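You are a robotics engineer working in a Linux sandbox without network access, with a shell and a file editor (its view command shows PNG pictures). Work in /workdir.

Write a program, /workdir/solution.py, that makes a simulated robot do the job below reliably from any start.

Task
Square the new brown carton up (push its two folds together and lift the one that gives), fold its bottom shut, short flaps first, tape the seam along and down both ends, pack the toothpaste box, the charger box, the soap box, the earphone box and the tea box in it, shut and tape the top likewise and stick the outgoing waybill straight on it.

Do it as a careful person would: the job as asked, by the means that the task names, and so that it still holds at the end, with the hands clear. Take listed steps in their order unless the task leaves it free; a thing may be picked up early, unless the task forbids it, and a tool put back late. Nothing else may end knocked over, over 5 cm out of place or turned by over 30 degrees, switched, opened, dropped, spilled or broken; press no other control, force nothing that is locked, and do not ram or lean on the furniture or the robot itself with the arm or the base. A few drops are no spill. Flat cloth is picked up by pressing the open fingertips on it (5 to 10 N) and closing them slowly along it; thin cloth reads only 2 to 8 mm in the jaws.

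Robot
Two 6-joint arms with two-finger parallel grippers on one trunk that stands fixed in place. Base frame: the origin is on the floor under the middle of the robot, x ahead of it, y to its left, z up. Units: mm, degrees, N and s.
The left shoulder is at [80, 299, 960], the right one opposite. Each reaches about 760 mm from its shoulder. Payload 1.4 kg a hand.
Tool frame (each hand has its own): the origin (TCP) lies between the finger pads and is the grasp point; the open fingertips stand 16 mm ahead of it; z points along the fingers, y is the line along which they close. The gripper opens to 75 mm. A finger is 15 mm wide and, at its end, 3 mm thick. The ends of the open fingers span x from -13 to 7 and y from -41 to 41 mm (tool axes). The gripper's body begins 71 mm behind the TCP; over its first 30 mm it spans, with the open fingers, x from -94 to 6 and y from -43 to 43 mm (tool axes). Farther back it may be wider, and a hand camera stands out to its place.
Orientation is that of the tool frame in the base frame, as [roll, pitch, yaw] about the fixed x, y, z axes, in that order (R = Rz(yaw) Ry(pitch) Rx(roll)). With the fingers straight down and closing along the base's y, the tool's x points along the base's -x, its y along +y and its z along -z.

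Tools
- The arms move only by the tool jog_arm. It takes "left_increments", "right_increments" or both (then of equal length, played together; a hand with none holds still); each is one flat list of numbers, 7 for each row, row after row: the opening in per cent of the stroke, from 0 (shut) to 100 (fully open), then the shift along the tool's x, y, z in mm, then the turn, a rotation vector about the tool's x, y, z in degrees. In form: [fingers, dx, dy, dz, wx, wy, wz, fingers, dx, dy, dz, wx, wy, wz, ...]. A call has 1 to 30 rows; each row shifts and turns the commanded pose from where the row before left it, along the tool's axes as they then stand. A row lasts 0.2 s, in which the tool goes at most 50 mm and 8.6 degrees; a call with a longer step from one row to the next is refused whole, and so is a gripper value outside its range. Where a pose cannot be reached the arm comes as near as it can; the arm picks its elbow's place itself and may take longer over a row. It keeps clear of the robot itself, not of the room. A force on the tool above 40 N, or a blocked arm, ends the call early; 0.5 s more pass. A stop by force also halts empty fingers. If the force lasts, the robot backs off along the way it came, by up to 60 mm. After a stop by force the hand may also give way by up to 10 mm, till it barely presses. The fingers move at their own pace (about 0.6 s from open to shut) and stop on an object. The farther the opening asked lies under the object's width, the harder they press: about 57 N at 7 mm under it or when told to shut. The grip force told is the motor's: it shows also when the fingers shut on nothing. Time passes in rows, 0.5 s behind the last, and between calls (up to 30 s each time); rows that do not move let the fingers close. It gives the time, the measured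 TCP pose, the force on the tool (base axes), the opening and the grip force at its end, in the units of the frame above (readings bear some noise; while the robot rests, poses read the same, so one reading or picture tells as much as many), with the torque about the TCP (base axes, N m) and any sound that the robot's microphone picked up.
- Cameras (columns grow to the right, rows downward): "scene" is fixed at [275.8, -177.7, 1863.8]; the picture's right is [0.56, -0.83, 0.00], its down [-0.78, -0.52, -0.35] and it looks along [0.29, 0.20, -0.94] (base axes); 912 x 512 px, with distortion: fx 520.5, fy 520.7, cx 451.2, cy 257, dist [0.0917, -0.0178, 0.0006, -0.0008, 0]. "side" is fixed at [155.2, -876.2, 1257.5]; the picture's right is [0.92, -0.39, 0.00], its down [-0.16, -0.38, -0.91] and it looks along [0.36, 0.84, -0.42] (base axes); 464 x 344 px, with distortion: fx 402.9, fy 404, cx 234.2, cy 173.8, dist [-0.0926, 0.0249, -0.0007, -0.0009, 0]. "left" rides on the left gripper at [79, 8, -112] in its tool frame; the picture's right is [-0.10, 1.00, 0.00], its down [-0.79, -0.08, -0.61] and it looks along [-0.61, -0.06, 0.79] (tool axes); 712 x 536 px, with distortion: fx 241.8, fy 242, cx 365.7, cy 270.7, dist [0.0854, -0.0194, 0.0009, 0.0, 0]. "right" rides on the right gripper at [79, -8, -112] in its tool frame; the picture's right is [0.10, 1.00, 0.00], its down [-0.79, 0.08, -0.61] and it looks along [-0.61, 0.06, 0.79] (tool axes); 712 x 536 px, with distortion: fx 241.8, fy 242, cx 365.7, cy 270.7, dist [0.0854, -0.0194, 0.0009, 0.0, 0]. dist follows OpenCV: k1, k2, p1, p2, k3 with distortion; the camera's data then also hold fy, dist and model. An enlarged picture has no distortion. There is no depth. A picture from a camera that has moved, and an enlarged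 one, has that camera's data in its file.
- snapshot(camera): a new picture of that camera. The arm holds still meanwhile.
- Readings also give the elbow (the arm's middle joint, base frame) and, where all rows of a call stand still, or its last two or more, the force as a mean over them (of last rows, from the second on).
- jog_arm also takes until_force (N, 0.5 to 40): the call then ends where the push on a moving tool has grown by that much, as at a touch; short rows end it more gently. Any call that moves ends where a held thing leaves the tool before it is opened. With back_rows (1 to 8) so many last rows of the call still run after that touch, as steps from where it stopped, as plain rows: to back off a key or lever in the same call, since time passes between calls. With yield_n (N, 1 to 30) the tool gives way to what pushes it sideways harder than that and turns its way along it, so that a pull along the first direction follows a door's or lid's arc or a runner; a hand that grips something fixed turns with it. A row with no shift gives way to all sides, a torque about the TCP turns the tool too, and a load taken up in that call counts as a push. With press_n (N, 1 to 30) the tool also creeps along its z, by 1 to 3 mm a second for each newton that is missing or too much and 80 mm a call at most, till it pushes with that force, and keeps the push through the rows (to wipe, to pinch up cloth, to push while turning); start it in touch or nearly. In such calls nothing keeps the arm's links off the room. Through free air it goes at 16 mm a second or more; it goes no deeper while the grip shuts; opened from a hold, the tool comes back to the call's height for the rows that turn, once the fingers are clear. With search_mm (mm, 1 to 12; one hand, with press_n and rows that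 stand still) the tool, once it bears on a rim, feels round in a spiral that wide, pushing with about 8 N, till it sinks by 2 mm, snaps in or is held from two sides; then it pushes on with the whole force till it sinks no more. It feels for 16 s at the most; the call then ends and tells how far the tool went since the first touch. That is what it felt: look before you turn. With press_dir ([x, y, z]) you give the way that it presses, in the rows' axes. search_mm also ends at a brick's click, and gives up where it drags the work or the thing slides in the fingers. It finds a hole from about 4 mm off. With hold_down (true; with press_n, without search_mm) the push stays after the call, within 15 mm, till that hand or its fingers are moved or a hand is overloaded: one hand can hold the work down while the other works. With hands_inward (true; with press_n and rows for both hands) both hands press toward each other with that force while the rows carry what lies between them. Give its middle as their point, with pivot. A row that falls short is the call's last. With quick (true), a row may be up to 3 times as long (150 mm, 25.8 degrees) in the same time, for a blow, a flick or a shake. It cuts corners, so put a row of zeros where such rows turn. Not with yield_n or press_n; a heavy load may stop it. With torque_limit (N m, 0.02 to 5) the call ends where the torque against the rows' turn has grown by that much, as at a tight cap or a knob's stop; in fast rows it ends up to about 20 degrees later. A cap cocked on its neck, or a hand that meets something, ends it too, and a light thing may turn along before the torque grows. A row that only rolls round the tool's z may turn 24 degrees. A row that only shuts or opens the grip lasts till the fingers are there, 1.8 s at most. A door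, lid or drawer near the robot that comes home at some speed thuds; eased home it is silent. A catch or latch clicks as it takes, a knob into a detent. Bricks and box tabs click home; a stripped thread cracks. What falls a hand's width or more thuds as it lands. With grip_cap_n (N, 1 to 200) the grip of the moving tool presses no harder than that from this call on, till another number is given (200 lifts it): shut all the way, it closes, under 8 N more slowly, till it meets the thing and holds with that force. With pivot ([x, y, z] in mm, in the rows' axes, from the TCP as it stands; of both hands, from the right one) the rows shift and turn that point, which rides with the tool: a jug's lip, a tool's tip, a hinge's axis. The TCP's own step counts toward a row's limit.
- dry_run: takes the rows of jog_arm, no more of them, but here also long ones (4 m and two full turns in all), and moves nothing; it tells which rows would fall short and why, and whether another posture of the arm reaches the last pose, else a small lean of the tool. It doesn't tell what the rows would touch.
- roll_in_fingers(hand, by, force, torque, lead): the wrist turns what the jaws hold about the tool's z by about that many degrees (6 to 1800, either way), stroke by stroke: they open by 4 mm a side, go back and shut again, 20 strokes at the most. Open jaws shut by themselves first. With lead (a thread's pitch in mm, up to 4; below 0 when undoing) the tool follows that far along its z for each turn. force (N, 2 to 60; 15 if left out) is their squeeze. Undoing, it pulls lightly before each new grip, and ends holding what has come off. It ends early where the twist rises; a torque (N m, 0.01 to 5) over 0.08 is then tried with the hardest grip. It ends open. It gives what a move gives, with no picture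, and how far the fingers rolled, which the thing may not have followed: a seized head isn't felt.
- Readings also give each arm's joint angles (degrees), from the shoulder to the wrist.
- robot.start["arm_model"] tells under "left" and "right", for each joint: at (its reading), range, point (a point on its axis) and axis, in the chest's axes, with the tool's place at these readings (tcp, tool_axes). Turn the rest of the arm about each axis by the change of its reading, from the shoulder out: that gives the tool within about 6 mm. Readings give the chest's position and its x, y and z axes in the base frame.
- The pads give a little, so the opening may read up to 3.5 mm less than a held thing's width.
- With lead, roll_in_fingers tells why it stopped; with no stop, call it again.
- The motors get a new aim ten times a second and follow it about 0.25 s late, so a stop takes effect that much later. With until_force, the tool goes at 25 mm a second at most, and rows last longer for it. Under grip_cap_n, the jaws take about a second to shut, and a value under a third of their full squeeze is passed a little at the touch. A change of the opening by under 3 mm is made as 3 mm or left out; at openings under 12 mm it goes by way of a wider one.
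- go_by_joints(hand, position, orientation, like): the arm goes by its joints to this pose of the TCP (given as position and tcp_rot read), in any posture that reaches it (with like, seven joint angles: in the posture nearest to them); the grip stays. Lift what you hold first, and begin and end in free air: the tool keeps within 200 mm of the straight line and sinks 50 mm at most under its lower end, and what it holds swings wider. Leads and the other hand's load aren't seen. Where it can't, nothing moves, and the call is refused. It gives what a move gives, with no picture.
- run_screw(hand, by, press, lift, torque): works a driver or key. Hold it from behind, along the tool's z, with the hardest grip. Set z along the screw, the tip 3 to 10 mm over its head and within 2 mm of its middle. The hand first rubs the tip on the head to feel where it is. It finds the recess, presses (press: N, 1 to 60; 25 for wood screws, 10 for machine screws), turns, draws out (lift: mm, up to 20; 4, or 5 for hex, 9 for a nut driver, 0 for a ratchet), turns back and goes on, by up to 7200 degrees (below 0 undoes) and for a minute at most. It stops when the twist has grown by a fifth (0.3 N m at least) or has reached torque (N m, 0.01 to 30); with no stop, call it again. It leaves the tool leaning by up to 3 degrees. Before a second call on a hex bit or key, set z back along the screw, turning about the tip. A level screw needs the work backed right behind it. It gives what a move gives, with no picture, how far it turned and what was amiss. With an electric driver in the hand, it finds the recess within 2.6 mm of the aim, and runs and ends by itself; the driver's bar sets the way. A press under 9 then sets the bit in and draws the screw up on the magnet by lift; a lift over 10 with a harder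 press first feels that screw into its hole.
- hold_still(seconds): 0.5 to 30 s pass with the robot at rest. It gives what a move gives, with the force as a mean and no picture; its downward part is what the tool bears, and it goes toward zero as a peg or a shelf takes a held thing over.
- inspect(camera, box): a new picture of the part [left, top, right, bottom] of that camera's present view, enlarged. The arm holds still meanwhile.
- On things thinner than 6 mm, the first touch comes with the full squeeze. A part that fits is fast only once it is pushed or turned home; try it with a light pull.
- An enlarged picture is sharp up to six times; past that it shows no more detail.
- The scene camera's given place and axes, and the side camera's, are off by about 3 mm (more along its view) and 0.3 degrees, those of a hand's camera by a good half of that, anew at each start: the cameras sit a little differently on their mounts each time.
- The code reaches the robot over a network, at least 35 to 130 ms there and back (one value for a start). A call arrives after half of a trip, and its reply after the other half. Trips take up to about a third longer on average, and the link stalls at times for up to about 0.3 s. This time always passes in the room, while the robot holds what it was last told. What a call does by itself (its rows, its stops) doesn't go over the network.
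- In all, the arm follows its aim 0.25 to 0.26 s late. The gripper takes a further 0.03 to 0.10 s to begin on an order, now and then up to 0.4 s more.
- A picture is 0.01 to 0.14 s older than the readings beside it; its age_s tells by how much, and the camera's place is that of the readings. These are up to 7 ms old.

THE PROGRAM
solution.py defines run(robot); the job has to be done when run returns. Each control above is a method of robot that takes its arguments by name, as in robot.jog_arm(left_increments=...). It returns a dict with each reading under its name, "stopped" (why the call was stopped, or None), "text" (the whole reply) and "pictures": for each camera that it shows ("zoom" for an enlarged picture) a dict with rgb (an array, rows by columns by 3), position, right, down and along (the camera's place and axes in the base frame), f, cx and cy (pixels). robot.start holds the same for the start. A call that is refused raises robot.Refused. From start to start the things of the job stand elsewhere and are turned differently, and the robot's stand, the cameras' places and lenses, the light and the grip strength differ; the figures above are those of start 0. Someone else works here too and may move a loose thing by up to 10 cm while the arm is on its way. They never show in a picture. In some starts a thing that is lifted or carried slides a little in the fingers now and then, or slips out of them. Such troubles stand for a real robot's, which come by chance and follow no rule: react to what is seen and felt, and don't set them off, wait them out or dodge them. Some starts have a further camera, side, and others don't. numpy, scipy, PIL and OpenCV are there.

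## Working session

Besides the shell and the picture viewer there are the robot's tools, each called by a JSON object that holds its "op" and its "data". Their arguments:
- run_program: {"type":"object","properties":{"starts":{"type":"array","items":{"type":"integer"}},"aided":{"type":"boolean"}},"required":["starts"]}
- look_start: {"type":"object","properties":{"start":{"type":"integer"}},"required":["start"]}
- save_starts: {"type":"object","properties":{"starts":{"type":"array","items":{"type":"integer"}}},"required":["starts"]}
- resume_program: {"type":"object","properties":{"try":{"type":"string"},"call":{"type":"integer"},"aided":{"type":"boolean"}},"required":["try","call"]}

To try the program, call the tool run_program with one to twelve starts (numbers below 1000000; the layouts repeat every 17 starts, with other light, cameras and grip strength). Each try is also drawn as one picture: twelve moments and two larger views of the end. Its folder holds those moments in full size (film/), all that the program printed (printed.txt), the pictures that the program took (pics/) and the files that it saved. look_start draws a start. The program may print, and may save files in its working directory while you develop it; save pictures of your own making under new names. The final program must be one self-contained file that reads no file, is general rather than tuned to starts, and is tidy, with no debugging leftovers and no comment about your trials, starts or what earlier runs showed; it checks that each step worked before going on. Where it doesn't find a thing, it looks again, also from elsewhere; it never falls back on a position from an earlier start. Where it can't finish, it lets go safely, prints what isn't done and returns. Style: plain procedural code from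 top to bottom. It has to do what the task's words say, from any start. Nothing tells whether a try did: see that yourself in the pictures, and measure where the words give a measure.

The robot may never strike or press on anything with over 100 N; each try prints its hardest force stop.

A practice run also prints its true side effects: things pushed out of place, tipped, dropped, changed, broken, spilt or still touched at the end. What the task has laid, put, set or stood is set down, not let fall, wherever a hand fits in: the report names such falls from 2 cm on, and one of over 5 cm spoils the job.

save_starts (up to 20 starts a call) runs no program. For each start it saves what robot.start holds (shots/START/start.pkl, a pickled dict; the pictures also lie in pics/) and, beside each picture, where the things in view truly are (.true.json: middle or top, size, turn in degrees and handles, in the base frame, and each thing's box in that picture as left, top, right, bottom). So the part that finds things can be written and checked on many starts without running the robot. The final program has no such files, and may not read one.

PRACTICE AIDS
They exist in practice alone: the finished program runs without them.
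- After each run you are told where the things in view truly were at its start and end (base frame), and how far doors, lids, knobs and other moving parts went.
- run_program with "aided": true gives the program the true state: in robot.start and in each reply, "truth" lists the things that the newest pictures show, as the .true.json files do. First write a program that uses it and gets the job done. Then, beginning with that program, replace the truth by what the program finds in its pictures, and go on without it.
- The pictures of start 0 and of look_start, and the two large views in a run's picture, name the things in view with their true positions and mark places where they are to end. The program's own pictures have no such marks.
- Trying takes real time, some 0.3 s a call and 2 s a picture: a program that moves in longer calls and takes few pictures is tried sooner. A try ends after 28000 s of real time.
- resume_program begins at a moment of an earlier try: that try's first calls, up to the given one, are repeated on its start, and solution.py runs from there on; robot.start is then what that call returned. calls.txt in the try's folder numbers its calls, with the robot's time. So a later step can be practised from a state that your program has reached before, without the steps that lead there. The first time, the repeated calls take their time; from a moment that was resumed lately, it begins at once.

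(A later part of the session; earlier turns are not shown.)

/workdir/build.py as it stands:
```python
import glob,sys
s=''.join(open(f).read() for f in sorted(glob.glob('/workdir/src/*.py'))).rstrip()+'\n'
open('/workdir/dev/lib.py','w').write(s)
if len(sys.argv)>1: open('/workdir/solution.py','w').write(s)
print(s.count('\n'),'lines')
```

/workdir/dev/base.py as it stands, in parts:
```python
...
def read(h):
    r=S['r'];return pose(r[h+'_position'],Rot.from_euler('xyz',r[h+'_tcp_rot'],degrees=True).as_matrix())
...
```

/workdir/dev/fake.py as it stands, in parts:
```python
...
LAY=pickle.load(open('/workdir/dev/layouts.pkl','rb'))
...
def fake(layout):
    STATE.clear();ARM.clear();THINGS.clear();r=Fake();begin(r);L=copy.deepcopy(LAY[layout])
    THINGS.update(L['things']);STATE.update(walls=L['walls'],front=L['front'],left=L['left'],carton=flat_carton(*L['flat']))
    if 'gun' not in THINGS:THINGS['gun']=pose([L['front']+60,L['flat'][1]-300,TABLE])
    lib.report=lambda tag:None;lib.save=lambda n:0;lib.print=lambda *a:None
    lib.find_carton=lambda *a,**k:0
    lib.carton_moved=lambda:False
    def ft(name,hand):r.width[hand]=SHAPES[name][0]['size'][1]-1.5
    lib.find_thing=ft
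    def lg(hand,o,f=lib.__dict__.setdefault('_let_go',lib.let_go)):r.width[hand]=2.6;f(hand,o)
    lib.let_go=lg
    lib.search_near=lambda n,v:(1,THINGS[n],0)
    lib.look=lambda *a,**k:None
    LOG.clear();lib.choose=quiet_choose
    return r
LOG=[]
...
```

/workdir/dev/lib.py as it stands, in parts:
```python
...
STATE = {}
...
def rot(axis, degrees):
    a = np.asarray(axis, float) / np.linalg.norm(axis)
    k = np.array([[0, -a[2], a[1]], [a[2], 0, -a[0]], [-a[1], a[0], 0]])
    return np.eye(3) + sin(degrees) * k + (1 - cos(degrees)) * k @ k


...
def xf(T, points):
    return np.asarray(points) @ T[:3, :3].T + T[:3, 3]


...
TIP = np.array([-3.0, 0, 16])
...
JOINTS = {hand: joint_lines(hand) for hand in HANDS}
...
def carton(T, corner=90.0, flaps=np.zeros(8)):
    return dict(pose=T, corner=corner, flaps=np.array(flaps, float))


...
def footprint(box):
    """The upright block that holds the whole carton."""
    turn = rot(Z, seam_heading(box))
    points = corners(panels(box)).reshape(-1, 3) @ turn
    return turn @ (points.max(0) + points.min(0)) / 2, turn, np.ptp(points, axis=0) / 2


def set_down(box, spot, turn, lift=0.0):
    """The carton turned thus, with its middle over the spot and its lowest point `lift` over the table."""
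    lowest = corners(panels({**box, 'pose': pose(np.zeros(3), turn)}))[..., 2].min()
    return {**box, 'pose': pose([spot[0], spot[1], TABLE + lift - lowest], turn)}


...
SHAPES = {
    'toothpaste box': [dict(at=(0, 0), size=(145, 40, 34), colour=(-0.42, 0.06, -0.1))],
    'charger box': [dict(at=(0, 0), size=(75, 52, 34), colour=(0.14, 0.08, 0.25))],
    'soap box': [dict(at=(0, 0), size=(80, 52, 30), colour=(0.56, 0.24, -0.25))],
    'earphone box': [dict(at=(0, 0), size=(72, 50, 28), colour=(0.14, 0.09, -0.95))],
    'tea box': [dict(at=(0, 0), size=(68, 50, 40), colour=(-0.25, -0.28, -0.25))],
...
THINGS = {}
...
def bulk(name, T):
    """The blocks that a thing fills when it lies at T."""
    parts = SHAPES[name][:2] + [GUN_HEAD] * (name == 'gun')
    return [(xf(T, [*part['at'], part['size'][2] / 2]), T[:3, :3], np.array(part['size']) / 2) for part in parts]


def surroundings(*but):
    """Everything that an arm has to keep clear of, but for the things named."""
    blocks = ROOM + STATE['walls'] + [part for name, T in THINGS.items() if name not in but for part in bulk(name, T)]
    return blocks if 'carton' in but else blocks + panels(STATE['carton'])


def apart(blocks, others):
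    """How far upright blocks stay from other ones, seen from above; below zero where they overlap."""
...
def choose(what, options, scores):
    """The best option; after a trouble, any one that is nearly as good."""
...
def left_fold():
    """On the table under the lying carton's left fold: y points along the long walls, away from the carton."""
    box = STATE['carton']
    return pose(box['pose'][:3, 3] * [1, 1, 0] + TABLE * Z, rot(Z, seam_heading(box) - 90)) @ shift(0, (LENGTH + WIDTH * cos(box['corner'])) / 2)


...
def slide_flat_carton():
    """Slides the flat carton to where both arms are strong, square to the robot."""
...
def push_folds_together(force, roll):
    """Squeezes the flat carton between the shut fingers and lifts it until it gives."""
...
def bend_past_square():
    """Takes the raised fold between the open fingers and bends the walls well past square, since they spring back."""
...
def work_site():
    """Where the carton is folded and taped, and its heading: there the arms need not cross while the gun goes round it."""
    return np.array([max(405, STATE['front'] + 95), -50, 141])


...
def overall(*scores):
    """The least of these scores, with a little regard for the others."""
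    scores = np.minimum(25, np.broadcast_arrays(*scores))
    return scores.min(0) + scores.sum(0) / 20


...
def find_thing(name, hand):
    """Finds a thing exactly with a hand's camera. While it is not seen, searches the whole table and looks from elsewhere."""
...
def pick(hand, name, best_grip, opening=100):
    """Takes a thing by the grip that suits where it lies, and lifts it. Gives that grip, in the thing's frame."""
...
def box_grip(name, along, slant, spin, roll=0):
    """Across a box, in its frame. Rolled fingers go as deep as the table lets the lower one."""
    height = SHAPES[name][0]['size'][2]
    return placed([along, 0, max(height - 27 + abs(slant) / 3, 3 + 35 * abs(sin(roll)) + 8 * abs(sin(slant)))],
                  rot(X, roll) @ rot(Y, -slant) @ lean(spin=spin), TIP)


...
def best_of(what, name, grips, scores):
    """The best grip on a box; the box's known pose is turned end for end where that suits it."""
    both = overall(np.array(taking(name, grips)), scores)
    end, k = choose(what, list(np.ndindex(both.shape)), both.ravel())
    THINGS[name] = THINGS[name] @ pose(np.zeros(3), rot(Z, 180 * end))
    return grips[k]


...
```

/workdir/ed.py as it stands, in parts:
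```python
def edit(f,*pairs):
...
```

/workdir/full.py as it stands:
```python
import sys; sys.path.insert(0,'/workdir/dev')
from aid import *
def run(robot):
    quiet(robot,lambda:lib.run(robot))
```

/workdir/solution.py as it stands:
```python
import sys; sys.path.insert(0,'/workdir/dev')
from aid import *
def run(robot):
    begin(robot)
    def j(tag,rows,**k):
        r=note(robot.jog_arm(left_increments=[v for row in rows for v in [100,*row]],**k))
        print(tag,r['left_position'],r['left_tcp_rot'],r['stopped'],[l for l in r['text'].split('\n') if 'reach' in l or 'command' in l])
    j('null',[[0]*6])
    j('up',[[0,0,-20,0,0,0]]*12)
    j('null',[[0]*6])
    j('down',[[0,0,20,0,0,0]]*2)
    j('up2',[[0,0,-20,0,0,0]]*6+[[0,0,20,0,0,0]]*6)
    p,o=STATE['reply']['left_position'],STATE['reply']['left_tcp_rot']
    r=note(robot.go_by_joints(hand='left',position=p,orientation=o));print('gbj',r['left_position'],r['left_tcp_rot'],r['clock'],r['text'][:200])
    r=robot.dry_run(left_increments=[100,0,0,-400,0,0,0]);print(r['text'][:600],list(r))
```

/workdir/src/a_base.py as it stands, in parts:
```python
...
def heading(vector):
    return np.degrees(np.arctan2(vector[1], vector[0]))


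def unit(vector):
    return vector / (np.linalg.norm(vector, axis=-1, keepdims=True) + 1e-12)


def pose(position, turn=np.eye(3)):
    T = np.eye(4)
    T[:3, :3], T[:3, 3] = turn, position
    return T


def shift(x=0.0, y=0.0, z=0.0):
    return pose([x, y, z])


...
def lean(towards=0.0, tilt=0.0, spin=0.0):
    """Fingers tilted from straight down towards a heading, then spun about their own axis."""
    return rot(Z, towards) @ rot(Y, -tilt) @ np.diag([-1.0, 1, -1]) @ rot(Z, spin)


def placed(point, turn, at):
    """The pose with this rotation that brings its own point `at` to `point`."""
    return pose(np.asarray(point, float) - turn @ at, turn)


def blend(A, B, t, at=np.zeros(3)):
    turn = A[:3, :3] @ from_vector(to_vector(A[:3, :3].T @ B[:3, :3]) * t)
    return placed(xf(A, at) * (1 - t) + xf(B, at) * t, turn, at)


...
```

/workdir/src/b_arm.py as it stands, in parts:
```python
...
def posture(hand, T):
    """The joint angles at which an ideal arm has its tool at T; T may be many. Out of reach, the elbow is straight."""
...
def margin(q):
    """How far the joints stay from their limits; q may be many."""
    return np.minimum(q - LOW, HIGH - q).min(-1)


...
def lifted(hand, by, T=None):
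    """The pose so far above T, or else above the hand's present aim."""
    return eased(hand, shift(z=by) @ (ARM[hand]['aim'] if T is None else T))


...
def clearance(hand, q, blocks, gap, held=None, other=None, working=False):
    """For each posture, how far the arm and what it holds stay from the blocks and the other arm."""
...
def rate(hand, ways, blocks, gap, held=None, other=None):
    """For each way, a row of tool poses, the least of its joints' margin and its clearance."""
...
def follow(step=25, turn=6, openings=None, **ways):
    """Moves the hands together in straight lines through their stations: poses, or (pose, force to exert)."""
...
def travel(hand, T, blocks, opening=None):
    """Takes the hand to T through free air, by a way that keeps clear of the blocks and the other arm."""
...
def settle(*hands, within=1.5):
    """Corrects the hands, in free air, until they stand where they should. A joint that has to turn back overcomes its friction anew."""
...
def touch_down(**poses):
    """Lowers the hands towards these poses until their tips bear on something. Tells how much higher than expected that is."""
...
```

```bash
cd /workdir && python3 - <<'E'
s=open('dev/fake.py').read()
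s=s.replace("lib.search_near=lambda n,v:(1,THINGS[n],0)","lib.search_near=lambda n,v:(1,THINGS[n])\n    lib.looks_alike=lambda *a:1\n    lib.touch_down=lambda **p:(follow(**p),{h:0 for h in p})[1]")
open('dev/fake.py','w').write(s)
E
cat > t24.py <<'E'
import sys; sys.path.insert(0,'/workdir/dev')
from fake import *
import traceback
for L in map(int,sys.argv[1:]):
    r=fake(L);out=[]
    lib.width=None
    def sq():
        slide_flat_carton()
        push_folds_together(21,38)
        F=left_fold();STATE['carton']=set_down({**STATE['carton'],'corner':45},xf(F,[0,-60-(LENGTH+WIDTH*cos(45))/2,0]),STATE['carton']['pose'][:3,:3])
        bend_past_square();STATE['carton']['corner']=88
    for k,(name,f,*a) in enumerate(STEPS):
        if k==0: continue
        if k==3: f=sq
        t=time.process_time();LOG.clear()
        try: f(*a)
        except RuntimeError as e: out.append(f'{k}:FAIL {e} {LOG}');break
        except Exception: out.append(traceback.format_exc()[-600:]);break
        low=[l for l in LOG if int(l.split(':')[1])<3 and not l.startswith('enter')]
        if low or (k==2 and LOG):out.append(f'{k}:{low}'+('*' if k==2 else ''))
        if k==20:break
    print(L,round(r.t),*out,flush=True)
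E
(time timeout 570 python3 t24.py 0 2 4 6 8 10 12 14 16 > a.txt 2>&1) 2>&1 | grep real & timeout 570 python3 t24.py 1 3 5 7 9 11 13 15 > b.txt 2>&1; wait; cat a.txt b.txt
```

```text
real	3m2.108s
/workdir/dev/lib.py:395: UserWarning: Gimbal lock detected. Setting third angle to zero since it is not possible to uniquely determine all angles.
  reply = note(STATE['robot'].jog_arm(**increments, **options))
0 1035 12:['pack:-1']
2 1048 12:['pack:-0']
4 1024 2:[]* 12:['pack:-0']
6 539 2:[]* 12:FAIL no room to fetch a box ['fetch:-3']
8 990 12:['pack:-0']
10 1078 2:[]* 12:['pack:-0']
12 1083 2:[]* 12:['pack:-0']
14 1041 2:[]* 12:['pack:-0']
16 1037 12:['pack:-0']
/workdir/dev/lib.py:395: UserWarning: Gimbal lock detected. Setting third angle to zero since it is not possible to uniquely determine all angles.
  reply = note(STATE['robot'].jog_arm(**increments, **options))
1 1018 12:['pack:-0']
3 1064 2:[]* 12:['pack:-0']
5 1039 2:[]* 12:['pack:-1']
7 993 2:[]* 12:['pack:-0']
9 1046 2:[]* 12:['pack:-0']
11 997 12:['pack:-0']
13 1056 2:[]* 12:['pack:-0']
15 1007 2:[]* 12:['pack:-0']
```

```bash
cd /workdir && python3 - <<'E'
import sys; sys.path.insert(0,'/workdir/dev')
from fake import *
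for L in range(17):
    r=fake(L)
    print(L,'front',STATE['front'],'left',STATE['left'],'flat',np.round(LAY[L]['flat']),*[(n[:3],T[:2,3].round().astype(int).tolist(),round(heading(T[:3,0]))) for n,T in THINGS.items()])
E
```

```text
0 front 312 left 532 flat [532.  23. 111.] ('too', [484, 305], -7) ('cha', [617, 342], -9) ('soa', [493, 398], 154) ('ear', [725, 379], 6) ('tea', [676, 196], 105) ('fee', [579, -435], 21) ('gun', [372, -277], 0)
1 front 260 left 588 flat [529.  62.  77.] ('too', [337, 377], -102) ('cha', [432, 334], -159) ('soa', [501, 439], 71) ('ear', [554, 339], 0) ('tea', [604, 479], -55) ('gun', [430, -233], -2) ('fee', [573, -395], -5)
2 front 308 left 600 flat [504.  82.  89.] ('too', [387, 363], 108) ('cha', [661, 464], -62) ('soa', [537, 459], -123) ('ear', [710, 148], 177) ('tea', [566, 330], 38) ('fee', [416, -387], 3) ('gun', [368, -218], 0)
3 front 220 left 488 flat [386. -45. 109.] ('too', [408, 337], 174) ('cha', [341, 250], -30) ('soa', [429, 431], 87) ('ear', [642, 289], 58) ('tea', [592, 41], 61) ('gun', [359, -318], 11) ('fee', [347, -493], -4)
4 front 224 left 548 flat [423.  21. 103.] ('too', [390, 443], 91) ('cha', [570, 260], -102) ('soa', [353, 283], 115) ('ear', [509, 402], 91) ('tea', [612, 418], -145) ('fee', [421, -427], 12) ('gun', [284, -279], 0)
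5 front 172 left 488 flat [345. -17.  90.] ('too', [250, 403], -106) ('cha', [538, 76], -22) ('soa', [374, 387], 83) ('ear', [506, 279], 173) ('tea', [236, 237], -86) ('fee', [376, -455], 0) ('gun', [232, -317], 0)
6 front 272 left 492 flat [432.  -9. 107.] ('too', [563, 281], -107) ('cha', [656, 434], 131) ('soa', [689, 286], 119) ('ear', [405, 430], 159) ('tea', [399, 265], -89) ('gun', [385, -337], -3) ('fee', [389, -490], 7)
7 front 180 left 588 flat [340.  46.  81.] ('too', [257, 386], 73) ('cha', [368, 294], 155) ('soa', [396, 424], -115) ('ear', [592, 277], -49) ('tea', [546, 425], 71) ('fee', [506, -430], -13) ('gun', [240, -254], 0)
8 front 172 left 592 flat [349.  56.  79.] ('too', [290, 407], 110) ('cha', [393, 397], -82) ('soa', [471, 513], 105) ('ear', [586, 466], 48) ('tea', [513, 292], 4) ('fee', [310, -364], 5) ('gun', [232, -244], 0)
9 front 152 left 560 flat [319.  41. 103.] ('too', [207, 385], 70) ('cha', [523, 171], -101) ('soa', [308, 459], -104) ('ear', [311, 332], 179) ('tea', [420, 348], 105) ('fee', [253, -442], 4) ('gun', [212, -259], 0)
10 front 264 left 548 flat [472.  39.  91.] ('too', [331, 329], -89) ('cha', [673, 205], 64) ('soa', [715, 365], 126) ('ear', [451, 366], -98) ('tea', [541, 412], -83) ('fee', [493, -441], -1) ('gun', [324, -261], 0)
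11 front 220 left 548 flat [382.   2.  76.] ('too', [276, 359], 95) ('cha', [364, 342], -57) ('soa', [566, 417], -71) ('ear', [491, 239], 88) ('tea', [453, 465], 150) ('fee', [391, -430], 26) ('gun', [280, -298], 0)
12 front 220 left 444 flat [397. -74.  90.] ('too', [410, 199], -15) ('cha', [437, 389], -44) ('soa', [403, 290], 5) ('ear', [576, 178], 97) ('tea', [312, 344], -112) ('fee', [426, -505], 0) ('gun', [280, -374], 0)
13 front 264 left 540 flat [409.  47. 103.] ('too', [364, 427], -64) ('cha', [571, 468], -26) ('soa', [629, 335], -42) ('ear', [556, 224], 77) ('tea', [671, 159], -74) ('fee', [414, -420], 12) ('gun', [324, -253], 0)
14 front 216 left 544 flat [404.  41.  90.] ('too', [300, 350], -87) ('cha', [580, 115], 153) ('soa', [403, 390], 5) ('ear', [608, 253], -71) ('tea', [545, 479], 30) ('fee', [426, -405], 0) ('gun', [276, -259], 0)
15 front 220 left 488 flat [396. -19.  97.] ('too', [326, 326], -137) ('cha', [459, 268], 134) ('soa', [463, 440], 146) ('ear', [587, 210], -173) ('tea', [592, 393], 4) ('fee', [492, -475], 5) ('gun', [280, -319], 0)
16 front 304 left 548 flat [500.  40.  90.] ('too', [378, 442], -103) ('cha', [420, 312], 28) ('soa', [568, 400], 120) ('ear', [683, 219], 124) ('tea', [666, 398], -55) ('fee', [526, -405], 0) ('gun', [364, -260], 0)
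```

```bash
cd /workdir && cat > t25.py <<'E'
import sys; sys.path.insert(0,'/workdir/dev')
from fake import *
r=fake(6)
name='charger box'
STATE['carton']=set_down(carton(np.eye(4),90,[0,0,0,0,90,90,90,90]),work_site()[:2],rot(Z,141))
options = [(slant, spin, roll) for slant in range(-60, 61, 10) for spin in (0, 180) for roll in range(-36, 37, 4)]
grips = np.array([box_grip(name, 0, *option) for option in options])
res=[]
for o,g in zip(options,grips):
    T=THINGS[name]@g
    W=[T,lifted('left',60,T)]
    q=posture('left',np.array(W))
    parts=dict(m=1.5*margin(q).min(),room=clearance('left',q,ROOM,75,None,None,True).min(),wall=clearance('left',q,STATE['walls'],75,None,None,True).min(),things=clearance('left',q,[p for n,T in THINGS.items() if n!=name for p in bulk(n,T)],75,None,None,True).min())
    res.append((min(parts.values()),o,{k:round(float(v)) for k,v in parts.items()},q[0].round()))
for x in sorted(res,key=lambda x:-x[0])[:8]:print(x)
print(STATE['walls'])
E
python3 t25.py
```

```text
(np.float64(20.699981689453125), (0, 180, -32), {'m': 23, 'room': 32, 'wall': 21, 'things': 22}, array([ -4.,  72.,  43.,  38., 109., -58.]))
(np.float64(17.858782882690427), (0, 180, -36), {'m': 30, 'room': 32, 'wall': 26, 'things': 18}, array([ -3.,  68.,  53.,  29., 111., -58.]))
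(np.float64(2.889984130859375), (-10, 180, -36), {'m': 55, 'room': 32, 'wall': 3, 'things': 21}, array([ -6.,  60.,  68.,  16., 101., -62.]))
(np.float64(2.74505615234375), (0, 0, -36), {'m': 4, 'room': 32, 'wall': 3, 'things': 28}, array([-11.,  56.,  77.,  15., 107., 115.]))
(np.float64(-0.7485499674610523), (0, 180, -28), {'m': -1, 'room': 33, 'wall': 15, 'things': 27}, array([ -5.,  79.,  28.,  50., 106., -57.]))
(np.float64(-1.579254150390625), (-10, 180, -32), {'m': 43, 'room': 33, 'wall': -2, 'things': 26}, array([ -7.,  63.,  61.,  24.,  99., -61.]))
(np.float64(-1.745330810546875), (0, 0, -32), {'m': 4, 'room': 32, 'wall': -2, 'things': 32}, array([-12.,  58.,  71.,  22., 105., 116.]))
(np.float64(-3.110529782215586), (10, 0, -36), {'m': -3, 'room': 32, 'wall': 20, 'things': 23}, array([ -8.,  60.,  67.,  27., 118., 120.]))
[(array([ 500.,  642., 1000.]), array([[1., 0., 0.],
       [0., 1., 0.],
       [0., 0., 1.]]), array([750., 150., 500.])), (array([ 142.,  492., 1021.]), array([[1., 0., 0.],
       [0., 1., 0.],
       [0., 0., 1.]]), array([130.,  60.,  25.])), (array([909.5, -10.1, 872.2]), array([[ 0.9,  0.1,  0.5],
       [-0.1,  1. , -0.1],
       [-0.5,  0. ,  0.9]]), array([ 50. , 211.2, 170. ]))]
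```

```bash
cd /workdir && cat ed.py && python3 - <<'E'
from ed import edit
edit('k_pack',
(('def taking(name, grips):','def best_of('),'''def taking(name, T, grips):
    """How well the left hand gets at a box that lies at T with each of these grips, from either end."""
    return np.array([rate('left', [[end @ grip, lifted('left', 60, end @ grip)] for grip in grips], surroundings(name), 75)
                     for end in (T, T @ pose(np.zeros(3), rot(Z, 180)))])


'''),
("both = overall(np.array(taking(name, grips)), scores)","both = overall(taking(name, THINGS[name], grips), scores)"),
("np.minimum(taking(name, grips), scores)","np.minimum(taking(name, THINGS[name], grips), scores)"),
("def bring_near(name):",'''def drag_nearer(name, grips):
    """Presses on a box that the fingers cannot get round, and drags it to where they can."""
    find_thing(name, 'left')
    T = THINGS[name]
    top = xf(T, [0, 0, SHAPES[name][0]['size'][2]])
    away = heading(top - JOINTS['left'][0][0])
    others = [part for other, at in THINGS.items() if other != name for part in bulk(other, at)] + [footprint(STATE['carton'])]
    moves = [pose(-far * rot(Z, away + aside) @ X) for far in (45, 80) for aside in range(-75, 76, 25)]
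    move = choose('drag a box', moves, [40 + overall(taking(name, move @ T, grips[::3]).max(), 10 + apart(
        bulk(name, move @ T) + bulk(name, blend(T, move @ T, 0.5)), others)) for move in moves])
    presses = [placed(top, lean(away + aside, tilt, spin), TIP) for aside in (-20, 0, 20) for tilt in range(0, 71, 10) for spin in (-90, 0, 90)]
    press = choose('press on a box', presses, overall(rate('left', [[shift(z=25) @ P, P, move @ P] for P in presses], surroundings(name), 0))
                   - [4 * P[2, 2] for P in presses])
    travel('left', shift(z=25) @ press, surroundings(), 0)
    settle('left')
    press = shift(z=touch_down(left=press)['left']) @ press
    follow(8, left=[(press, -5 * Z), (move @ press, 2.5 * unit(move[:3, 3]) - 5 * Z), move @ press, lifted('left', 30, move @ press)])
    THINGS[name] = move @ T
    find_thing(name, 'left')


def bring_near(name):'''),
("""    grip = pick('left', name, lambda: best_of('fetch a box'""","""    for _ in range(2):
        if taking(name, THINGS[name], grips).max() < 4:
            drag_nearer(name, grips)
    grip = pick('left', name, lambda: best_of('fetch a box'"""),
)
E
python3 build.py && timeout 500 python3 t24.py 6 2>&1 | tail -2
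```

```text
def edit(f,*pairs):
    s=open('/workdir/src/'+f).read()
    for a,b in pairs:
        if isinstance(a,tuple):
            i=s.index(a[0]);j=s.index(a[1],i) if a[1] else len(s);s=s[:i]+b+s[j:]
        else:
            assert s.count(a)==1,(f,a,s.count(a));s=s.replace(a,b)
    open('/workdir/src/'+f,'w').write(s)
2259 lines
  reply = note(STATE['robot'].jog_arm(**increments, **options))
6 539 2:[]* 12:FAIL no room to fetch a box ['fetch:-3']Traceback (most recent call last):
  File "<stdin>", line 2, in <module>
  File "/workdir/ed.py", line 2, in edit
    s=open('/workdir/src/'+f).read()
      ~~~~^^^^^^^^^^^^^^^^^^^
FileNotFoundError: [Errno 2] No such file or directory: '/workdir/src/k_pack'
```

```bash
cd /workdir && sed -i "s|^def edit(f,\*pairs):|def edit(f,*pairs):\n    f=f if f.endswith('.py') else f+'.py'|" ed.py && python3 - <<'E'
from ed import edit
edit('k_pack',
(('def taking(name, grips):','def best_of('),'''def taking(name, T, grips):
    """How well the left hand gets at a box that lies at T with each of these grips, from either end."""
    return np.array([rate('left', [[end @ grip, lifted('left', 60, end @ grip)] for grip in grips], surroundings(name), 75)
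                     for end in (T, T @ pose(np.zeros(3), rot(Z, 180)))])


'''),
("both = overall(np.array(taking(name, grips)), scores)","both = overall(taking(name, THINGS[name], grips), scores)"),
("np.minimum(taking(name, grips), scores)","np.minimum(taking(name, THINGS[name], grips), scores)"),
("def bring_near(name):",'''def drag_nearer(name, grips):
    """Presses on a box that the fingers cannot get round, and drags it to where they can."""
    find_thing(name, 'left')
    T = THINGS[name]
    top = xf(T, [0, 0, SHAPES[name][0]['size'][2]])
    away = heading(top - JOINTS['left'][0][0])
    others = [part for other, at in THINGS.items() if other != name for part in bulk(other, at)] + [footprint(STATE['carton'])]
    moves = [pose(-far * rot(Z, away + aside) @ X) for far in (45, 80) for aside in range(-75, 76, 25)]
    move = choose('drag a box', moves, [40 + overall(taking(name, move @ T, grips[::3]).max(), 10 + apart(
        bulk(name, move @ T) + bulk(name, blend(T, move @ T, 0.5)), others)) for move in moves])
    presses = [placed(top, lean(away + aside, tilt, spin), TIP) for aside in (-20, 0, 20) for tilt in range(0, 71, 10) for spin in (-90, 0, 90)]
    press = choose('press on a box', presses, overall(rate('left', [[shift(z=25) @ P, P, move @ P] for P in presses], surroundings(name), 0))
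                   - [4 * P[2, 2] for P in presses])
    travel('left', shift(z=25) @ press, surroundings(), 0)
    settle('left')
    press = shift(z=touch_down(left=press)['left']) @ press
    follow(8, left=[(press, -5 * Z), (move @ press, 2.5 * unit(move[:3, 3]) - 5 * Z), move @ press, lifted('left', 30, move @ press)])
    THINGS[name] = move @ T
    find_thing(name, 'left')


def bring_near(name):'''),
("""    grip = pick('left', name, lambda: best_of('fetch a box'""","""    for _ in range(2):
        if taking(name, THINGS[name], grips).max() < 4:
            drag_nearer(name, grips)
    grip = pick('left', name, lambda: best_of('fetch a box'"""),
)
E
python3 build.py && sed -i 's/if low or (k==2 and LOG)/if any(l.startswith("drag") for l in LOG):out.append(str(LOG))\n        if low or (k==2 and LOG)/' t24.py && timeout 500 python3 t24.py 6 2>&1 | tail -2; cp full.py solution.py
```

```text
2283 lines
  reply = note(STATE['robot'].jog_arm(**increments, **options))
6 1093 2:[]* ['drag:68', 'press:29', 'fetch:9', 'put:30', 'pack:-0', 'enter:2', 'enter:10', 'enter:15', 'enter:15', 'enter:14', 'enter:14'] 12:['pack:-0']
```

{"op": "run_program", "data": {"starts": [42,43,44,45,46,47,48,49,50,57], "aided": true}}

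```text
start 42: the program ran to its end; ended at 1654 s after 1303 calls; force stops 0; side effects: charger box was let fall 2 cm into its place; picture: runs/113_start42/film.png
truly, at the start (base frame, mm): new brown carton middle [366.0, 127.0, 752.0], turned -100.0 degrees; toothpaste box middle [290.0, 407.0, 767.0], turned 110.0 degrees; new brown carton inside top [322.0, 135.0, 829.0], turned -100.0 degrees; charger box middle [393.0, 397.0, 767.0], turned -82.0 degrees; soap box middle [471.0, 513.0, 765.0], turned 105.0 degrees; earphone box middle [586.0, 466.0, 764.0], turned 48.0 degrees; tea box middle [513.0, 292.0, 770.0], turned 4.0 degrees; outgoing waybill middle [274.0, -367.0, 825.0], turned -85.0 degrees; new brown carton back bottom flap middle [252.0, -5.0, 761.0], turned to 0.0 degrees (shut 90.0, open 0.0); new brown carton back wall middle [339.0, -20.0, 761.0], turned to 178.0 degrees (shut 90.0, open 0.0); new brown carton right bottom flap middle [249.0, -40.0, 754.0], turned to -0.0 degrees (shut 90.0, open 0.0); new brown carton right wall middle [333.0, -55.0, 754.0], turned to 2.0 degrees (shut 90.0, open 0.0); new brown carton left bottom flap middle [288.0, 177.0, 758.0], turned to 0.0 degrees (shut 90.0, open 0.0); new brown carton front bottom flap middle [278.0, 143.0, 752.0], turned to -0.0 degrees (shut 90.0, open 0.0); new brown carton back top flap middle [426.0, -36.0, 761.0], turned to 0.0 degrees (shut 90.0, open 0.0); new brown carton right top flap middle [416.0, -70.0, 754.0], turned to -0.0 degrees (shut 90.0, open 0.0)
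truly, at the end (base frame, mm): new brown carton middle [465.0, 19.0, 802.0], turned -36.0 degrees; tea box middle [457.0, -35.0, 811.0], turned -36.0 degrees; outgoing waybill middle [274.0, -367.0, 825.0], turned -85.0 degrees; label feeder middle [310.0, -363.0, 787.0], turned -85.0 degrees; new brown carton back wall middle [374.0, -106.0, 802.0], turned to 90.4 degrees (shut 90.0, open 0.0); new brown carton back top flap middle [397.0, -75.0, 853.0], turned to 90.3 degrees (shut 90.0, open 0.0); door lever middle [39.0, 622.0, 1021.0], turned to -0.0 degrees (shut 0.0, open 40.0); new brown carton left wall middle [329.0, 23.0, 802.0], turned to 89.6 degrees (shut 90.0, open 0.0); new brown carton left top flap middle [360.0, 0.0, 849.0], turned to 90.0 degrees (shut 90.0, open 0.0); new brown carton right top flap middle [479.0, -87.0, 849.0], turned to 90.0 degrees (shut 90.0, open 0.0); new brown carton front top flap middle [442.0, -12.0, 853.0], turned to 90.2 degrees (shut 90.0, open 0.0); new brown carton right wall middle [509.0, -110.0, 802.0], turned to 89.6 degrees (shut 90.0, open 0.0); folded orange t-shirt middle [398.0, -583.0, 781.0], turned -89.0 degrees; folded orange t-shirt middle [391.0, -578.0, 760.0], turned -91.0 degrees; blue tape gun middle [576.0, -259.0, 779.0], turned 73.0 degrees
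truly, parts that move: new brown carton back bottom flap turns from 90 (shut) to 0 (open) degrees: 0 at the start, -10.6 to 90.4 on the way, 90 at the end; new brown carton back wall turns from 90 (shut) to 0 (open) degrees: 178 at the start, 45 to 178 on the way, 90.4 at the end; new brown carton right bottom flap turns from 90 (shut) to 0 (open) degrees: -0 at the start, -0.1 to 149.1 on the way, 89.7 at the end; new brown carton right wall turns from 90 (shut) to 0 (open) degrees: 2 at the start, 2 to 135 on the way, 89.6 at the end; new brown carton left bottom flap turns from 90 (shut) to 0 (open) degrees: 0 at the start, 0 to 151 on the way, 89.7 at the end; new brown carton front bottom flap turns from 90 (shut) to 0 (open) degrees: -0 at the start, -0 to 90.4 on the way, 90 at the end; new brown carton back top flap turns from 90 (shut) to 0 (open) degrees: 0 at the start, -4.3 to 90.3 on the way, 90.3 at the end; new brown carton right top flap turns from 90 (shut) to 0 (open) degrees: -0 at the start, -5.7 to 102.4 on the way, 90 at the end
STEP 19 tape the top | cuts 5 retries 5 | Stopped: an arm does not get where it should.

start 43: the program ran to its end; ended at 755 s after 602 calls; force stops 2, the hardest at 41 N; side effects: none; picture: runs/113_start43/film.png
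truly, at the start (base frame, mm): new brown carton middle [302.0, 110.0, 752.0], turned -77.0 degrees; toothpaste box middle [207.0, 385.0, 767.0], turned 70.0 degrees; new brown carton inside top [259.0, 100.0, 828.0], turned -77.0 degrees; charger box middle [523.0, 171.0, 767.0], turned -101.0 degrees; soap box middle [308.0, 459.0, 765.0], turned -104.0 degrees; earphone box middle [311.0, 332.0, 764.0], turned 179.0 degrees; tea box middle [420.0, 348.0, 770.0], turned 105.0 degrees; outgoing waybill middle [217.0, -445.0, 825.0], turned -86.0 degrees; new brown carton back wall middle [335.0, -36.0, 761.0], turned to 178.0 degrees (shut 90.0, open 0.0); new brown carton back bottom flap middle [249.0, -56.0, 761.0], turned to 0.0 degrees (shut 90.0, open 0.0); new brown carton front bottom flap middle [216.0, 90.0, 752.0], turned to 0.0 degrees (shut 90.0, open 0.0); new brown carton right bottom flap middle [260.0, -89.0, 754.0], turned to -0.0 degrees (shut 90.0, open 0.0); new brown carton left wall middle [295.0, 144.0, 758.0], turned to 2.0 degrees (shut 90.0, open 0.0); new brown carton left bottom flap middle [212.0, 126.0, 758.0], turned to 0.0 degrees (shut 90.0, open 0.0); new brown carton back top flap middle [422.0, -17.0, 761.0], turned to 0.0 degrees (shut 90.0, open 0.0); new brown carton front top flap middle [389.0, 130.0, 752.0], turned to 0.0 degrees (shut 90.0, open 0.0)
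truly, at the end (base frame, mm): new brown carton middle [530.0, -204.0, 876.0], turned 26.0 degrees; toothpaste box middle [207.0, 385.0, 767.0], turned 70.0 degrees; charger box middle [516.0, 304.0, 767.0], turned -89.0 degrees; soap box middle [308.0, 459.0, 765.0], turned -104.0 degrees; earphone box middle [311.0, 332.0, 764.0], turned 179.0 degrees; tea box middle [420.0, 348.0, 770.0], turned 105.0 degrees; outgoing waybill middle [217.0, -445.0, 825.0], turned -86.0 degrees; new brown carton left wall middle [398.0, -182.0, 876.0], turned to 87.5 degrees (shut 90.0, open 0.0); new brown carton left bottom flap middle [433.0, -167.0, 923.0], turned to 90.7 degrees (shut 90.0, open 0.0); label feeder middle [253.0, -442.0, 787.0], turned -86.0 degrees; blue tape gun middle [360.0, -306.0, 779.0], turned -54.0 degrees; new brown carton left top flap middle [399.0, -182.0, 792.0], turned to 0.9 degrees (shut 90.0, open 0.0); new brown carton front bottom flap middle [516.0, -176.0, 950.0], turned to 53.6 degrees (shut 90.0, open 0.0); new brown carton back bottom flap middle [481.0, -89.0, 953.0], turned to 48.3 degrees (shut 90.0, open 0.0); door lever middle [-11.0, 572.0, 1021.0], turned to -0.0 degrees (shut 0.0, open 40.0); new brown carton back wall middle [468.0, -63.0, 876.0], turned to 92.5 degrees (shut 90.0, open 0.0)
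truly, parts that move: new brown carton back wall turns from 90 (shut) to 0 (open) degrees: 178 at the start, 45 to 178 on the way, 92.5 at the end; new brown carton back bottom flap turns from 90 (shut) to 0 (open) degrees: 0 at the start, -11.2 to 90.5 on the way, 48.3 at the end; new brown carton front bottom flap turns from 90 (shut) to 0 (open) degrees: 0 at the start, 0 to 91.4 on the way, 53.6 at the end; new brown carton right bottom flap turns from 90 (shut) to 0 (open) degrees: -0 at the start, -0.8 to 144.8 on the way, 88.6 at the end; new brown carton left wall turns from 90 (shut) to 0 (open) degrees: 2 at the start, 2 to 108.4 on the way, 87.5 at the end; new brown carton left bottom flap turns from 90 (shut) to 0 (open) degrees: 0 at the start, -0.1 to 149.6 on the way, 90.7 at the end; new brown carton back top flap turns from 90 (shut) to 0 (open) degrees: 0 at the start, -1.1 to 3.2 on the way, -0.1 at the end; new brown carton front top flap turns from 90 (shut) to 0 (open) degrees: 0 at the start, -7 to 8.1 on the way, 0.6 at the end
STEP 8 tape the bottom | cuts 2 retries 4 | Stopped: no room to hold the gun.

start 44: the program ran to its end; ended at 769 s after 616 calls; force stops 0; side effects: none; picture: runs/113_start44/film.png
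truly, at the start (base frame, mm): new brown carton middle [478.0, 118.0, 752.0], turned -89.0 degrees; toothpaste box middle [331.0, 329.0, 767.0], turned -89.0 degrees; new brown carton inside top [433.0, 118.0, 828.0], turned -89.0 degrees; charger box middle [673.0, 205.0, 767.0], turned 64.0 degrees; soap box middle [715.0, 365.0, 765.0], turned 126.0 degrees; earphone box middle [451.0, 366.0, 764.0], turned -98.0 degrees; tea box middle [541.0, 412.0, 770.0], turned -83.0 degrees; outgoing waybill middle [457.0, -440.0, 825.0], turned -91.0 degrees; new brown carton left bottom flap middle [392.0, 152.0, 758.0], turned to 0.0 degrees (shut 90.0, open 0.0); new brown carton back bottom flap middle [391.0, -33.0, 761.0], turned to 0.0 degrees (shut 90.0, open 0.0); new brown carton right bottom flap middle [395.0, -68.0, 754.0], turned to -0.0 degrees (shut 90.0, open 0.0); new brown carton front bottom flap middle [389.0, 117.0, 752.0], turned to 0.0 degrees (shut 90.0, open 0.0); new brown carton left wall middle [477.0, 154.0, 758.0], turned to 2.0 degrees (shut 90.0, open 0.0); new brown carton back wall middle [480.0, -31.0, 761.0], turned to 178.0 degrees (shut 90.0, open 0.0); new brown carton left top flap middle [562.0, 155.0, 758.0], turned to 0.0 degrees (shut 90.0, open 0.0); new brown carton front top flap middle [566.0, 120.0, 752.0], turned to 0.0 degrees (shut 90.0, open 0.0)
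truly, at the end (base frame, mm): new brown carton middle [341.0, -1.0, 905.0], turned -81.0 degrees; toothpaste box middle [338.0, 397.0, 767.0], turned 91.0 degrees; charger box middle [673.0, 205.0, 767.0], turned 64.0 degrees; soap box middle [715.0, 365.0, 765.0], turned 126.0 degrees; earphone box middle [451.0, 366.0, 764.0], turned -98.0 degrees; tea box middle [541.0, 412.0, 770.0], turned -83.0 degrees; outgoing waybill middle [457.0, -440.0, 825.0], turned -91.0 degrees; new brown carton right top flap middle [274.0, -126.0, 829.0], turned to 0.0 degrees (shut 90.0, open 0.0); new brown carton left top flap middle [240.0, 95.0, 828.0], turned to 1.0 degrees (shut 90.0, open 0.0); door lever middle [139.0, 572.0, 1021.0], turned to -0.0 degrees (shut 0.0, open 40.0); new brown carton left wall middle [324.0, 108.0, 828.0], turned to 88.4 degrees (shut 90.0, open 0.0); new brown carton right wall middle [358.0, -113.0, 829.0], turned to 88.4 degrees (shut 90.0, open 0.0); new brown carton front top flap middle [253.0, -14.0, 906.0], turned to -0.4 degrees (shut 90.0, open 0.0); new brown carton left bottom flap middle [376.0, 77.0, 829.0], turned to 90.0 degrees (shut 90.0, open 0.0); new brown carton front bottom flap middle [391.0, 7.0, 867.0], turned to 90.3 degrees (shut 90.0, open 0.0); new brown carton back top flap middle [253.0, -18.0, 753.0], turned to 1.3 degrees (shut 90.0, open 0.0)
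truly, parts that move: new brown carton left bottom flap turns from 90 (shut) to 0 (open) degrees: 0 at the start, 0 to 150.7 on the way, 90 at the end; new brown carton back bottom flap turns from 90 (shut) to 0 (open) degrees: 0 at the start, -10.5 to 90.4 on the way, 90.2 at the end; new brown carton right bottom flap turns from 90 (shut) to 0 (open) degrees: -0 at the start, -0 to 147.3 on the way, 90 at the end; new brown carton front bottom flap turns from 90 (shut) to 0 (open) degrees: 0 at the start, -0.1 to 90.4 on the way, 90.3 at the end; new brown carton left wall turns from 90 (shut) to 0 (open) degrees: 2 at the start, 2 to 106.8 on the way, 88.4 at the end; new brown carton back wall turns from 90 (shut) to 0 (open) degrees: 178 at the start, 45 to 178 on the way, 91.6 at the end; new brown carton left top flap turns from 90 (shut) to 0 (open) degrees: 0 at the start, 0 to 4.8 on the way, 1 at the end; new brown carton front top flap turns from 90 (shut) to 0 (open) degrees: 0 at the start, -0.9 to 1.8 on the way, -0.4 at the end
STEP 10 stand it on its bottom | cuts 0 retries 4 | Stopped: no room to pinch the flap.

start 45: the program ran to its end; ended at 1679 s after 1319 calls; force stops 0; side effects: none; picture: runs/113_start45/film.png
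truly, at the start (base frame, mm): new brown carton middle [408.0, 67.0, 752.0], turned -105.0 degrees; toothpaste box middle [276.0, 359.0, 767.0], turned 95.0 degrees; new brown carton inside top [365.0, 79.0, 828.0], turned -105.0 degrees; charger box middle [364.0, 342.0, 767.0], turned -57.0 degrees; soap box middle [566.0, 417.0, 765.0], turned -71.0 degrees; earphone box middle [491.0, 239.0, 764.0], turned 88.0 degrees; tea box middle [453.0, 465.0, 770.0], turned 150.0 degrees; outgoing waybill middle [359.0, -446.0, 825.0], turned -64.0 degrees; label feeder middle [391.0, -430.0, 787.0], turned -64.0 degrees; blue tape gun middle [473.0, -258.0, 779.0], turned 1.0 degrees; new brown carton left bottom flap middle [336.0, 123.0, 758.0], turned to 0.0 degrees (shut 90.0, open 0.0); door lever middle [89.0, 572.0, 1021.0], turned to -0.0 degrees (shut 0.0, open 40.0); new brown carton front bottom flap middle [323.0, 90.0, 752.0], turned to 0.0 degrees (shut 90.0, open 0.0); new brown carton right wall middle [360.0, -112.0, 754.0], turned to 2.0 degrees (shut 90.0, open 0.0); folded orange t-shirt middle [448.0, -633.0, 781.0], turned -89.0 degrees; new brown carton right top flap middle [442.0, -134.0, 754.0], turned to -0.0 degrees (shut 90.0, open 0.0)
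truly, at the end (base frame, mm): new brown carton middle [482.0, -63.0, 802.0], turned -124.0 degrees; new brown carton inside top [419.0, -20.0, 758.0], turned -124.0 degrees; tea box middle [433.0, -49.0, 811.0], turned 57.0 degrees; outgoing waybill middle [448.0, -39.0, 855.0], turned -34.0 degrees; door lever middle [89.0, 572.0, 1021.0], turned to -0.0 degrees (shut 0.0, open 40.0); label feeder middle [391.0, -430.0, 787.0], turned -64.0 degrees; new brown carton right wall middle [355.0, -113.0, 802.0], turned to 89.0 degrees (shut 90.0, open 0.0); new brown carton right top flap middle [376.0, -81.0, 849.0], turned to 90.0 degrees (shut 90.0, open 0.0); blue tape gun middle [475.0, -254.0, 779.0], turned 1.0 degrees; new brown carton back wall middle [354.0, 22.0, 802.0], turned to 91.0 degrees (shut 90.0, open 0.0); new brown carton back top flap middle [385.0, 0.0, 853.0], turned to 89.6 degrees (shut 90.0, open 0.0); new brown carton front top flap middle [450.0, -41.0, 853.0], turned to 90.3 degrees (shut 90.0, open 0.0); new brown carton left top flap middle [460.0, 40.0, 849.0], turned to 90.0 degrees (shut 90.0, open 0.0); new brown carton left wall middle [480.0, 72.0, 802.0], turned to 89.0 degrees (shut 90.0, open 0.0); new brown carton front bottom flap middle [450.0, -41.0, 752.0], turned to 90.0 degrees (shut 90.0, open 0.0)
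truly, parts that move: new brown carton left bottom flap turns from 90 (shut) to 0 (open) degrees: 0 at the start, 0 to 150.8 on the way, 89.7 at the end; door lever turns from 0 (shut) to 40 (open) degrees: -0 at the start, -0 to -0 on the way, -0 at the end; new brown carton front bottom flap turns from 90 (shut) to 0 (open) degrees: 0 at the start, 0 to 90.5 on the way, 90 at the end; new brown carton right wall turns from 90 (shut) to 0 (open) degrees: 2 at the start, 2 to 135 on the way, 89 at the end; new brown carton right top flap turns from 90 (shut) to 0 (open) degrees: -0 at the start, -0 to 98.5 on the way, 90 at the end; new brown carton right bottom flap turns from 90 (shut) to 0 (open) degrees: -0 at the start, -0.2 to 147.3 on the way, 89.7 at the end; new brown carton back bottom flap turns from 90 (shut) to 0 (open) degrees: 0 at the start, -10.4 to 90.5 on the way, 90 at the end; new brown carton back wall turns from 90 (shut) to 0 (open) degrees: 178 at the start, 45 to 178 on the way, 91 at the end
STEP 21 stick the waybill on | cuts 0 retries 4 | Done.

start 46: the program ran to its end; ended at 1571 s after 1146 calls; force stops 0; side effects: charger box was let fall 4 cm into its place; picture: runs/113_start46/film.png
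truly, at the start (base frame, mm): new brown carton middle [400.0, 10.0, 752.0], turned -90.0 degrees; toothpaste box middle [410.0, 199.0, 767.0], turned -15.0 degrees; new brown carton inside top [355.0, 10.0, 828.0], turned -90.0 degrees; charger box middle [437.0, 389.0, 767.0], turned -44.0 degrees; soap box middle [403.0, 290.0, 765.0], turned 5.0 degrees; earphone box middle [576.0, 178.0, 764.0], turned 97.0 degrees; tea box middle [312.0, 344.0, 770.0], turned -112.0 degrees; outgoing waybill middle [390.0, -505.0, 825.0], turned -90.0 degrees; new brown carton back bottom flap middle [311.0, -140.0, 761.0], turned to 0.0 degrees (shut 90.0, open 0.0); new brown carton left bottom flap middle [315.0, 45.0, 758.0], turned to 0.0 degrees (shut 90.0, open 0.0); new brown carton front bottom flap middle [311.0, 10.0, 752.0], turned to 0.0 degrees (shut 90.0, open 0.0); new brown carton right bottom flap middle [315.0, -175.0, 754.0], turned to -0.0 degrees (shut 90.0, open 0.0); new brown carton left wall middle [400.0, 45.0, 758.0], turned to 2.0 degrees (shut 90.0, open 0.0); new brown carton back wall middle [400.0, -140.0, 761.0], turned to 178.0 degrees (shut 90.0, open 0.0); new brown carton right wall middle [400.0, -175.0, 754.0], turned to 2.0 degrees (shut 90.0, open 0.0); new brown carton left top flap middle [485.0, 45.0, 758.0], turned to 0.0 degrees (shut 90.0, open 0.0)
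truly, at the end (base frame, mm): new brown carton middle [457.0, 10.0, 802.0], turned -39.0 degrees; toothpaste box middle [443.0, -34.0, 774.0], turned -39.0 degrees; new brown carton inside top [408.0, -49.0, 758.0], turned -39.0 degrees; charger box middle [441.0, 393.0, 767.0], turned -45.0 degrees; soap box middle [392.0, 321.0, 765.0], turned -30.0 degrees; earphone box middle [576.0, 178.0, 764.0], turned 97.0 degrees; tea box middle [312.0, 344.0, 770.0], turned -112.0 degrees; outgoing waybill middle [390.0, -505.0, 825.0], turned -90.0 degrees; door lever middle [89.0, 472.0, 1021.0], turned to -0.0 degrees (shut 0.0, open 40.0); blue tape gun middle [295.0, -348.0, 779.0], turned -80.0 degrees; new brown carton back top flap middle [356.0, -106.0, 891.0], turned to 0.6 degrees (shut 90.0, open 0.0); new brown carton back wall middle [356.0, -106.0, 802.0], turned to 88.5 degrees (shut 90.0, open 0.0); new brown carton left top flap middle [320.0, 22.0, 887.0], turned to 0.9 degrees (shut 90.0, open 0.0); new brown carton right top flap middle [493.0, -119.0, 887.0], turned to 0.0 degrees (shut 90.0, open 0.0); new brown carton left wall middle [320.0, 23.0, 802.0], turned to 91.5 degrees (shut 90.0, open 0.0); label feeder middle [426.0, -505.0, 787.0], turned -90.0 degrees
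truly, parts that move: new brown carton back bottom flap turns from 90 (shut) to 0 (open) degrees: 0 at the start, -10.3 to 90.3 on the way, 90.1 at the end; new brown carton left bottom flap turns from 90 (shut) to 0 (open) degrees: 0 at the start, -0.3 to 149.8 on the way, 89.9 at the end; new brown carton front bottom flap turns from 90 (shut) to 0 (open) degrees: 0 at the start, 0 to 90.4 on the way, 90.2 at the end; new brown carton right bottom flap turns from 90 (shut) to 0 (open) degrees: -0 at the start, -0 to 144.1 on the way, 89.9 at the end; new brown carton left wall turns from 90 (shut) to 0 (open) degrees: 2 at the start, 2 to 109.5 on the way, 91.5 at the end; new brown carton back wall turns from 90 (shut) to 0 (open) degrees: 178 at the start, 45 to 178 on the way, 88.5 at the end; new brown carton right wall turns from 90 (shut) to 0 (open) degrees: 2 at the start, 2 to 135 on the way, 91.5 at the end; new brown carton left top flap turns from 90 (shut) to 0 (open) degrees: 0 at the start, 0 to 5.6 on the way, 0.9 at the end
STEP 12 pack the charger box | cuts 1 retries 25 | Stopped: the charger box cannot be gripped.

start 47: the program ran to its end; ended at 1878 s after 1552 calls; force stops 0; side effects: none; picture: runs/113_start47/film.png
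truly, at the start (base frame, mm): new brown carton middle [381.0, 122.0, 752.0], turned -77.0 degrees; toothpaste box middle [364.0, 427.0, 767.0], turned -64.0 degrees; new brown carton inside top [338.0, 112.0, 828.0], turned -77.0 degrees; charger box middle [571.0, 468.0, 767.0], turned -26.0 degrees; soap box middle [629.0, 335.0, 765.0], turned -42.0 degrees; earphone box middle [556.0, 224.0, 764.0], turned 77.0 degrees; tea box middle [671.0, 159.0, 770.0], turned -74.0 degrees; outgoing waybill middle [379.0, -427.0, 825.0], turned -78.0 degrees; label feeder middle [415.0, -419.0, 787.0], turned -78.0 degrees; new brown carton left bottom flap middle [291.0, 137.0, 758.0], turned to 0.0 degrees (shut 90.0, open 0.0); new brown carton left wall middle [373.0, 156.0, 758.0], turned to 2.0 degrees (shut 90.0, open 0.0); new brown carton front bottom flap middle [295.0, 102.0, 752.0], turned to 0.0 degrees (shut 90.0, open 0.0); new brown carton left top flap middle [456.0, 176.0, 758.0], turned to 0.0 degrees (shut 90.0, open 0.0); blue tape gun middle [512.0, -257.0, 779.0], turned -2.0 degrees; new brown carton front top flap middle [468.0, 142.0, 752.0], turned to 0.0 degrees (shut 90.0, open 0.0); door lever middle [139.0, 572.0, 1021.0], turned to -0.0 degrees (shut 0.0, open 40.0)
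truly, at the end (base frame, mm): new brown carton middle [468.0, -36.0, 802.0], turned -123.0 degrees; tea box middle [414.0, -19.0, 811.0], turned 60.0 degrees; outgoing waybill middle [437.0, -19.0, 855.0], turned -33.0 degrees; door lever middle [139.0, 572.0, 1021.0], turned to -0.0 degrees (shut 0.0, open 40.0); new brown carton right wall middle [342.0, -89.0, 802.0], turned to 89.3 degrees (shut 90.0, open 0.0); new brown carton right top flap middle [363.0, -57.0, 849.0], turned to 90.0 degrees (shut 90.0, open 0.0); label feeder middle [415.0, -419.0, 787.0], turned -78.0 degrees; new brown carton back wall middle [338.0, 45.0, 802.0], turned to 90.7 degrees (shut 90.0, open 0.0); new brown carton back top flap middle [370.0, 25.0, 853.0], turned to 89.8 degrees (shut 90.0, open 0.0); new brown carton left top flap middle [443.0, 66.0, 849.0], turned to 90.0 degrees (shut 90.0, open 0.0); new brown carton left wall middle [463.0, 99.0, 802.0], turned to 89.3 degrees (shut 90.0, open 0.0); new brown carton front top flap middle [436.0, -16.0, 853.0], turned to 90.3 degrees (shut 90.0, open 0.0); blue tape gun middle [515.0, -255.0, 779.0], turned -3.0 degrees; door middle [-150.0, 572.0, 999.0], turned to 0.0 degrees (shut 0.0, open 100.0)
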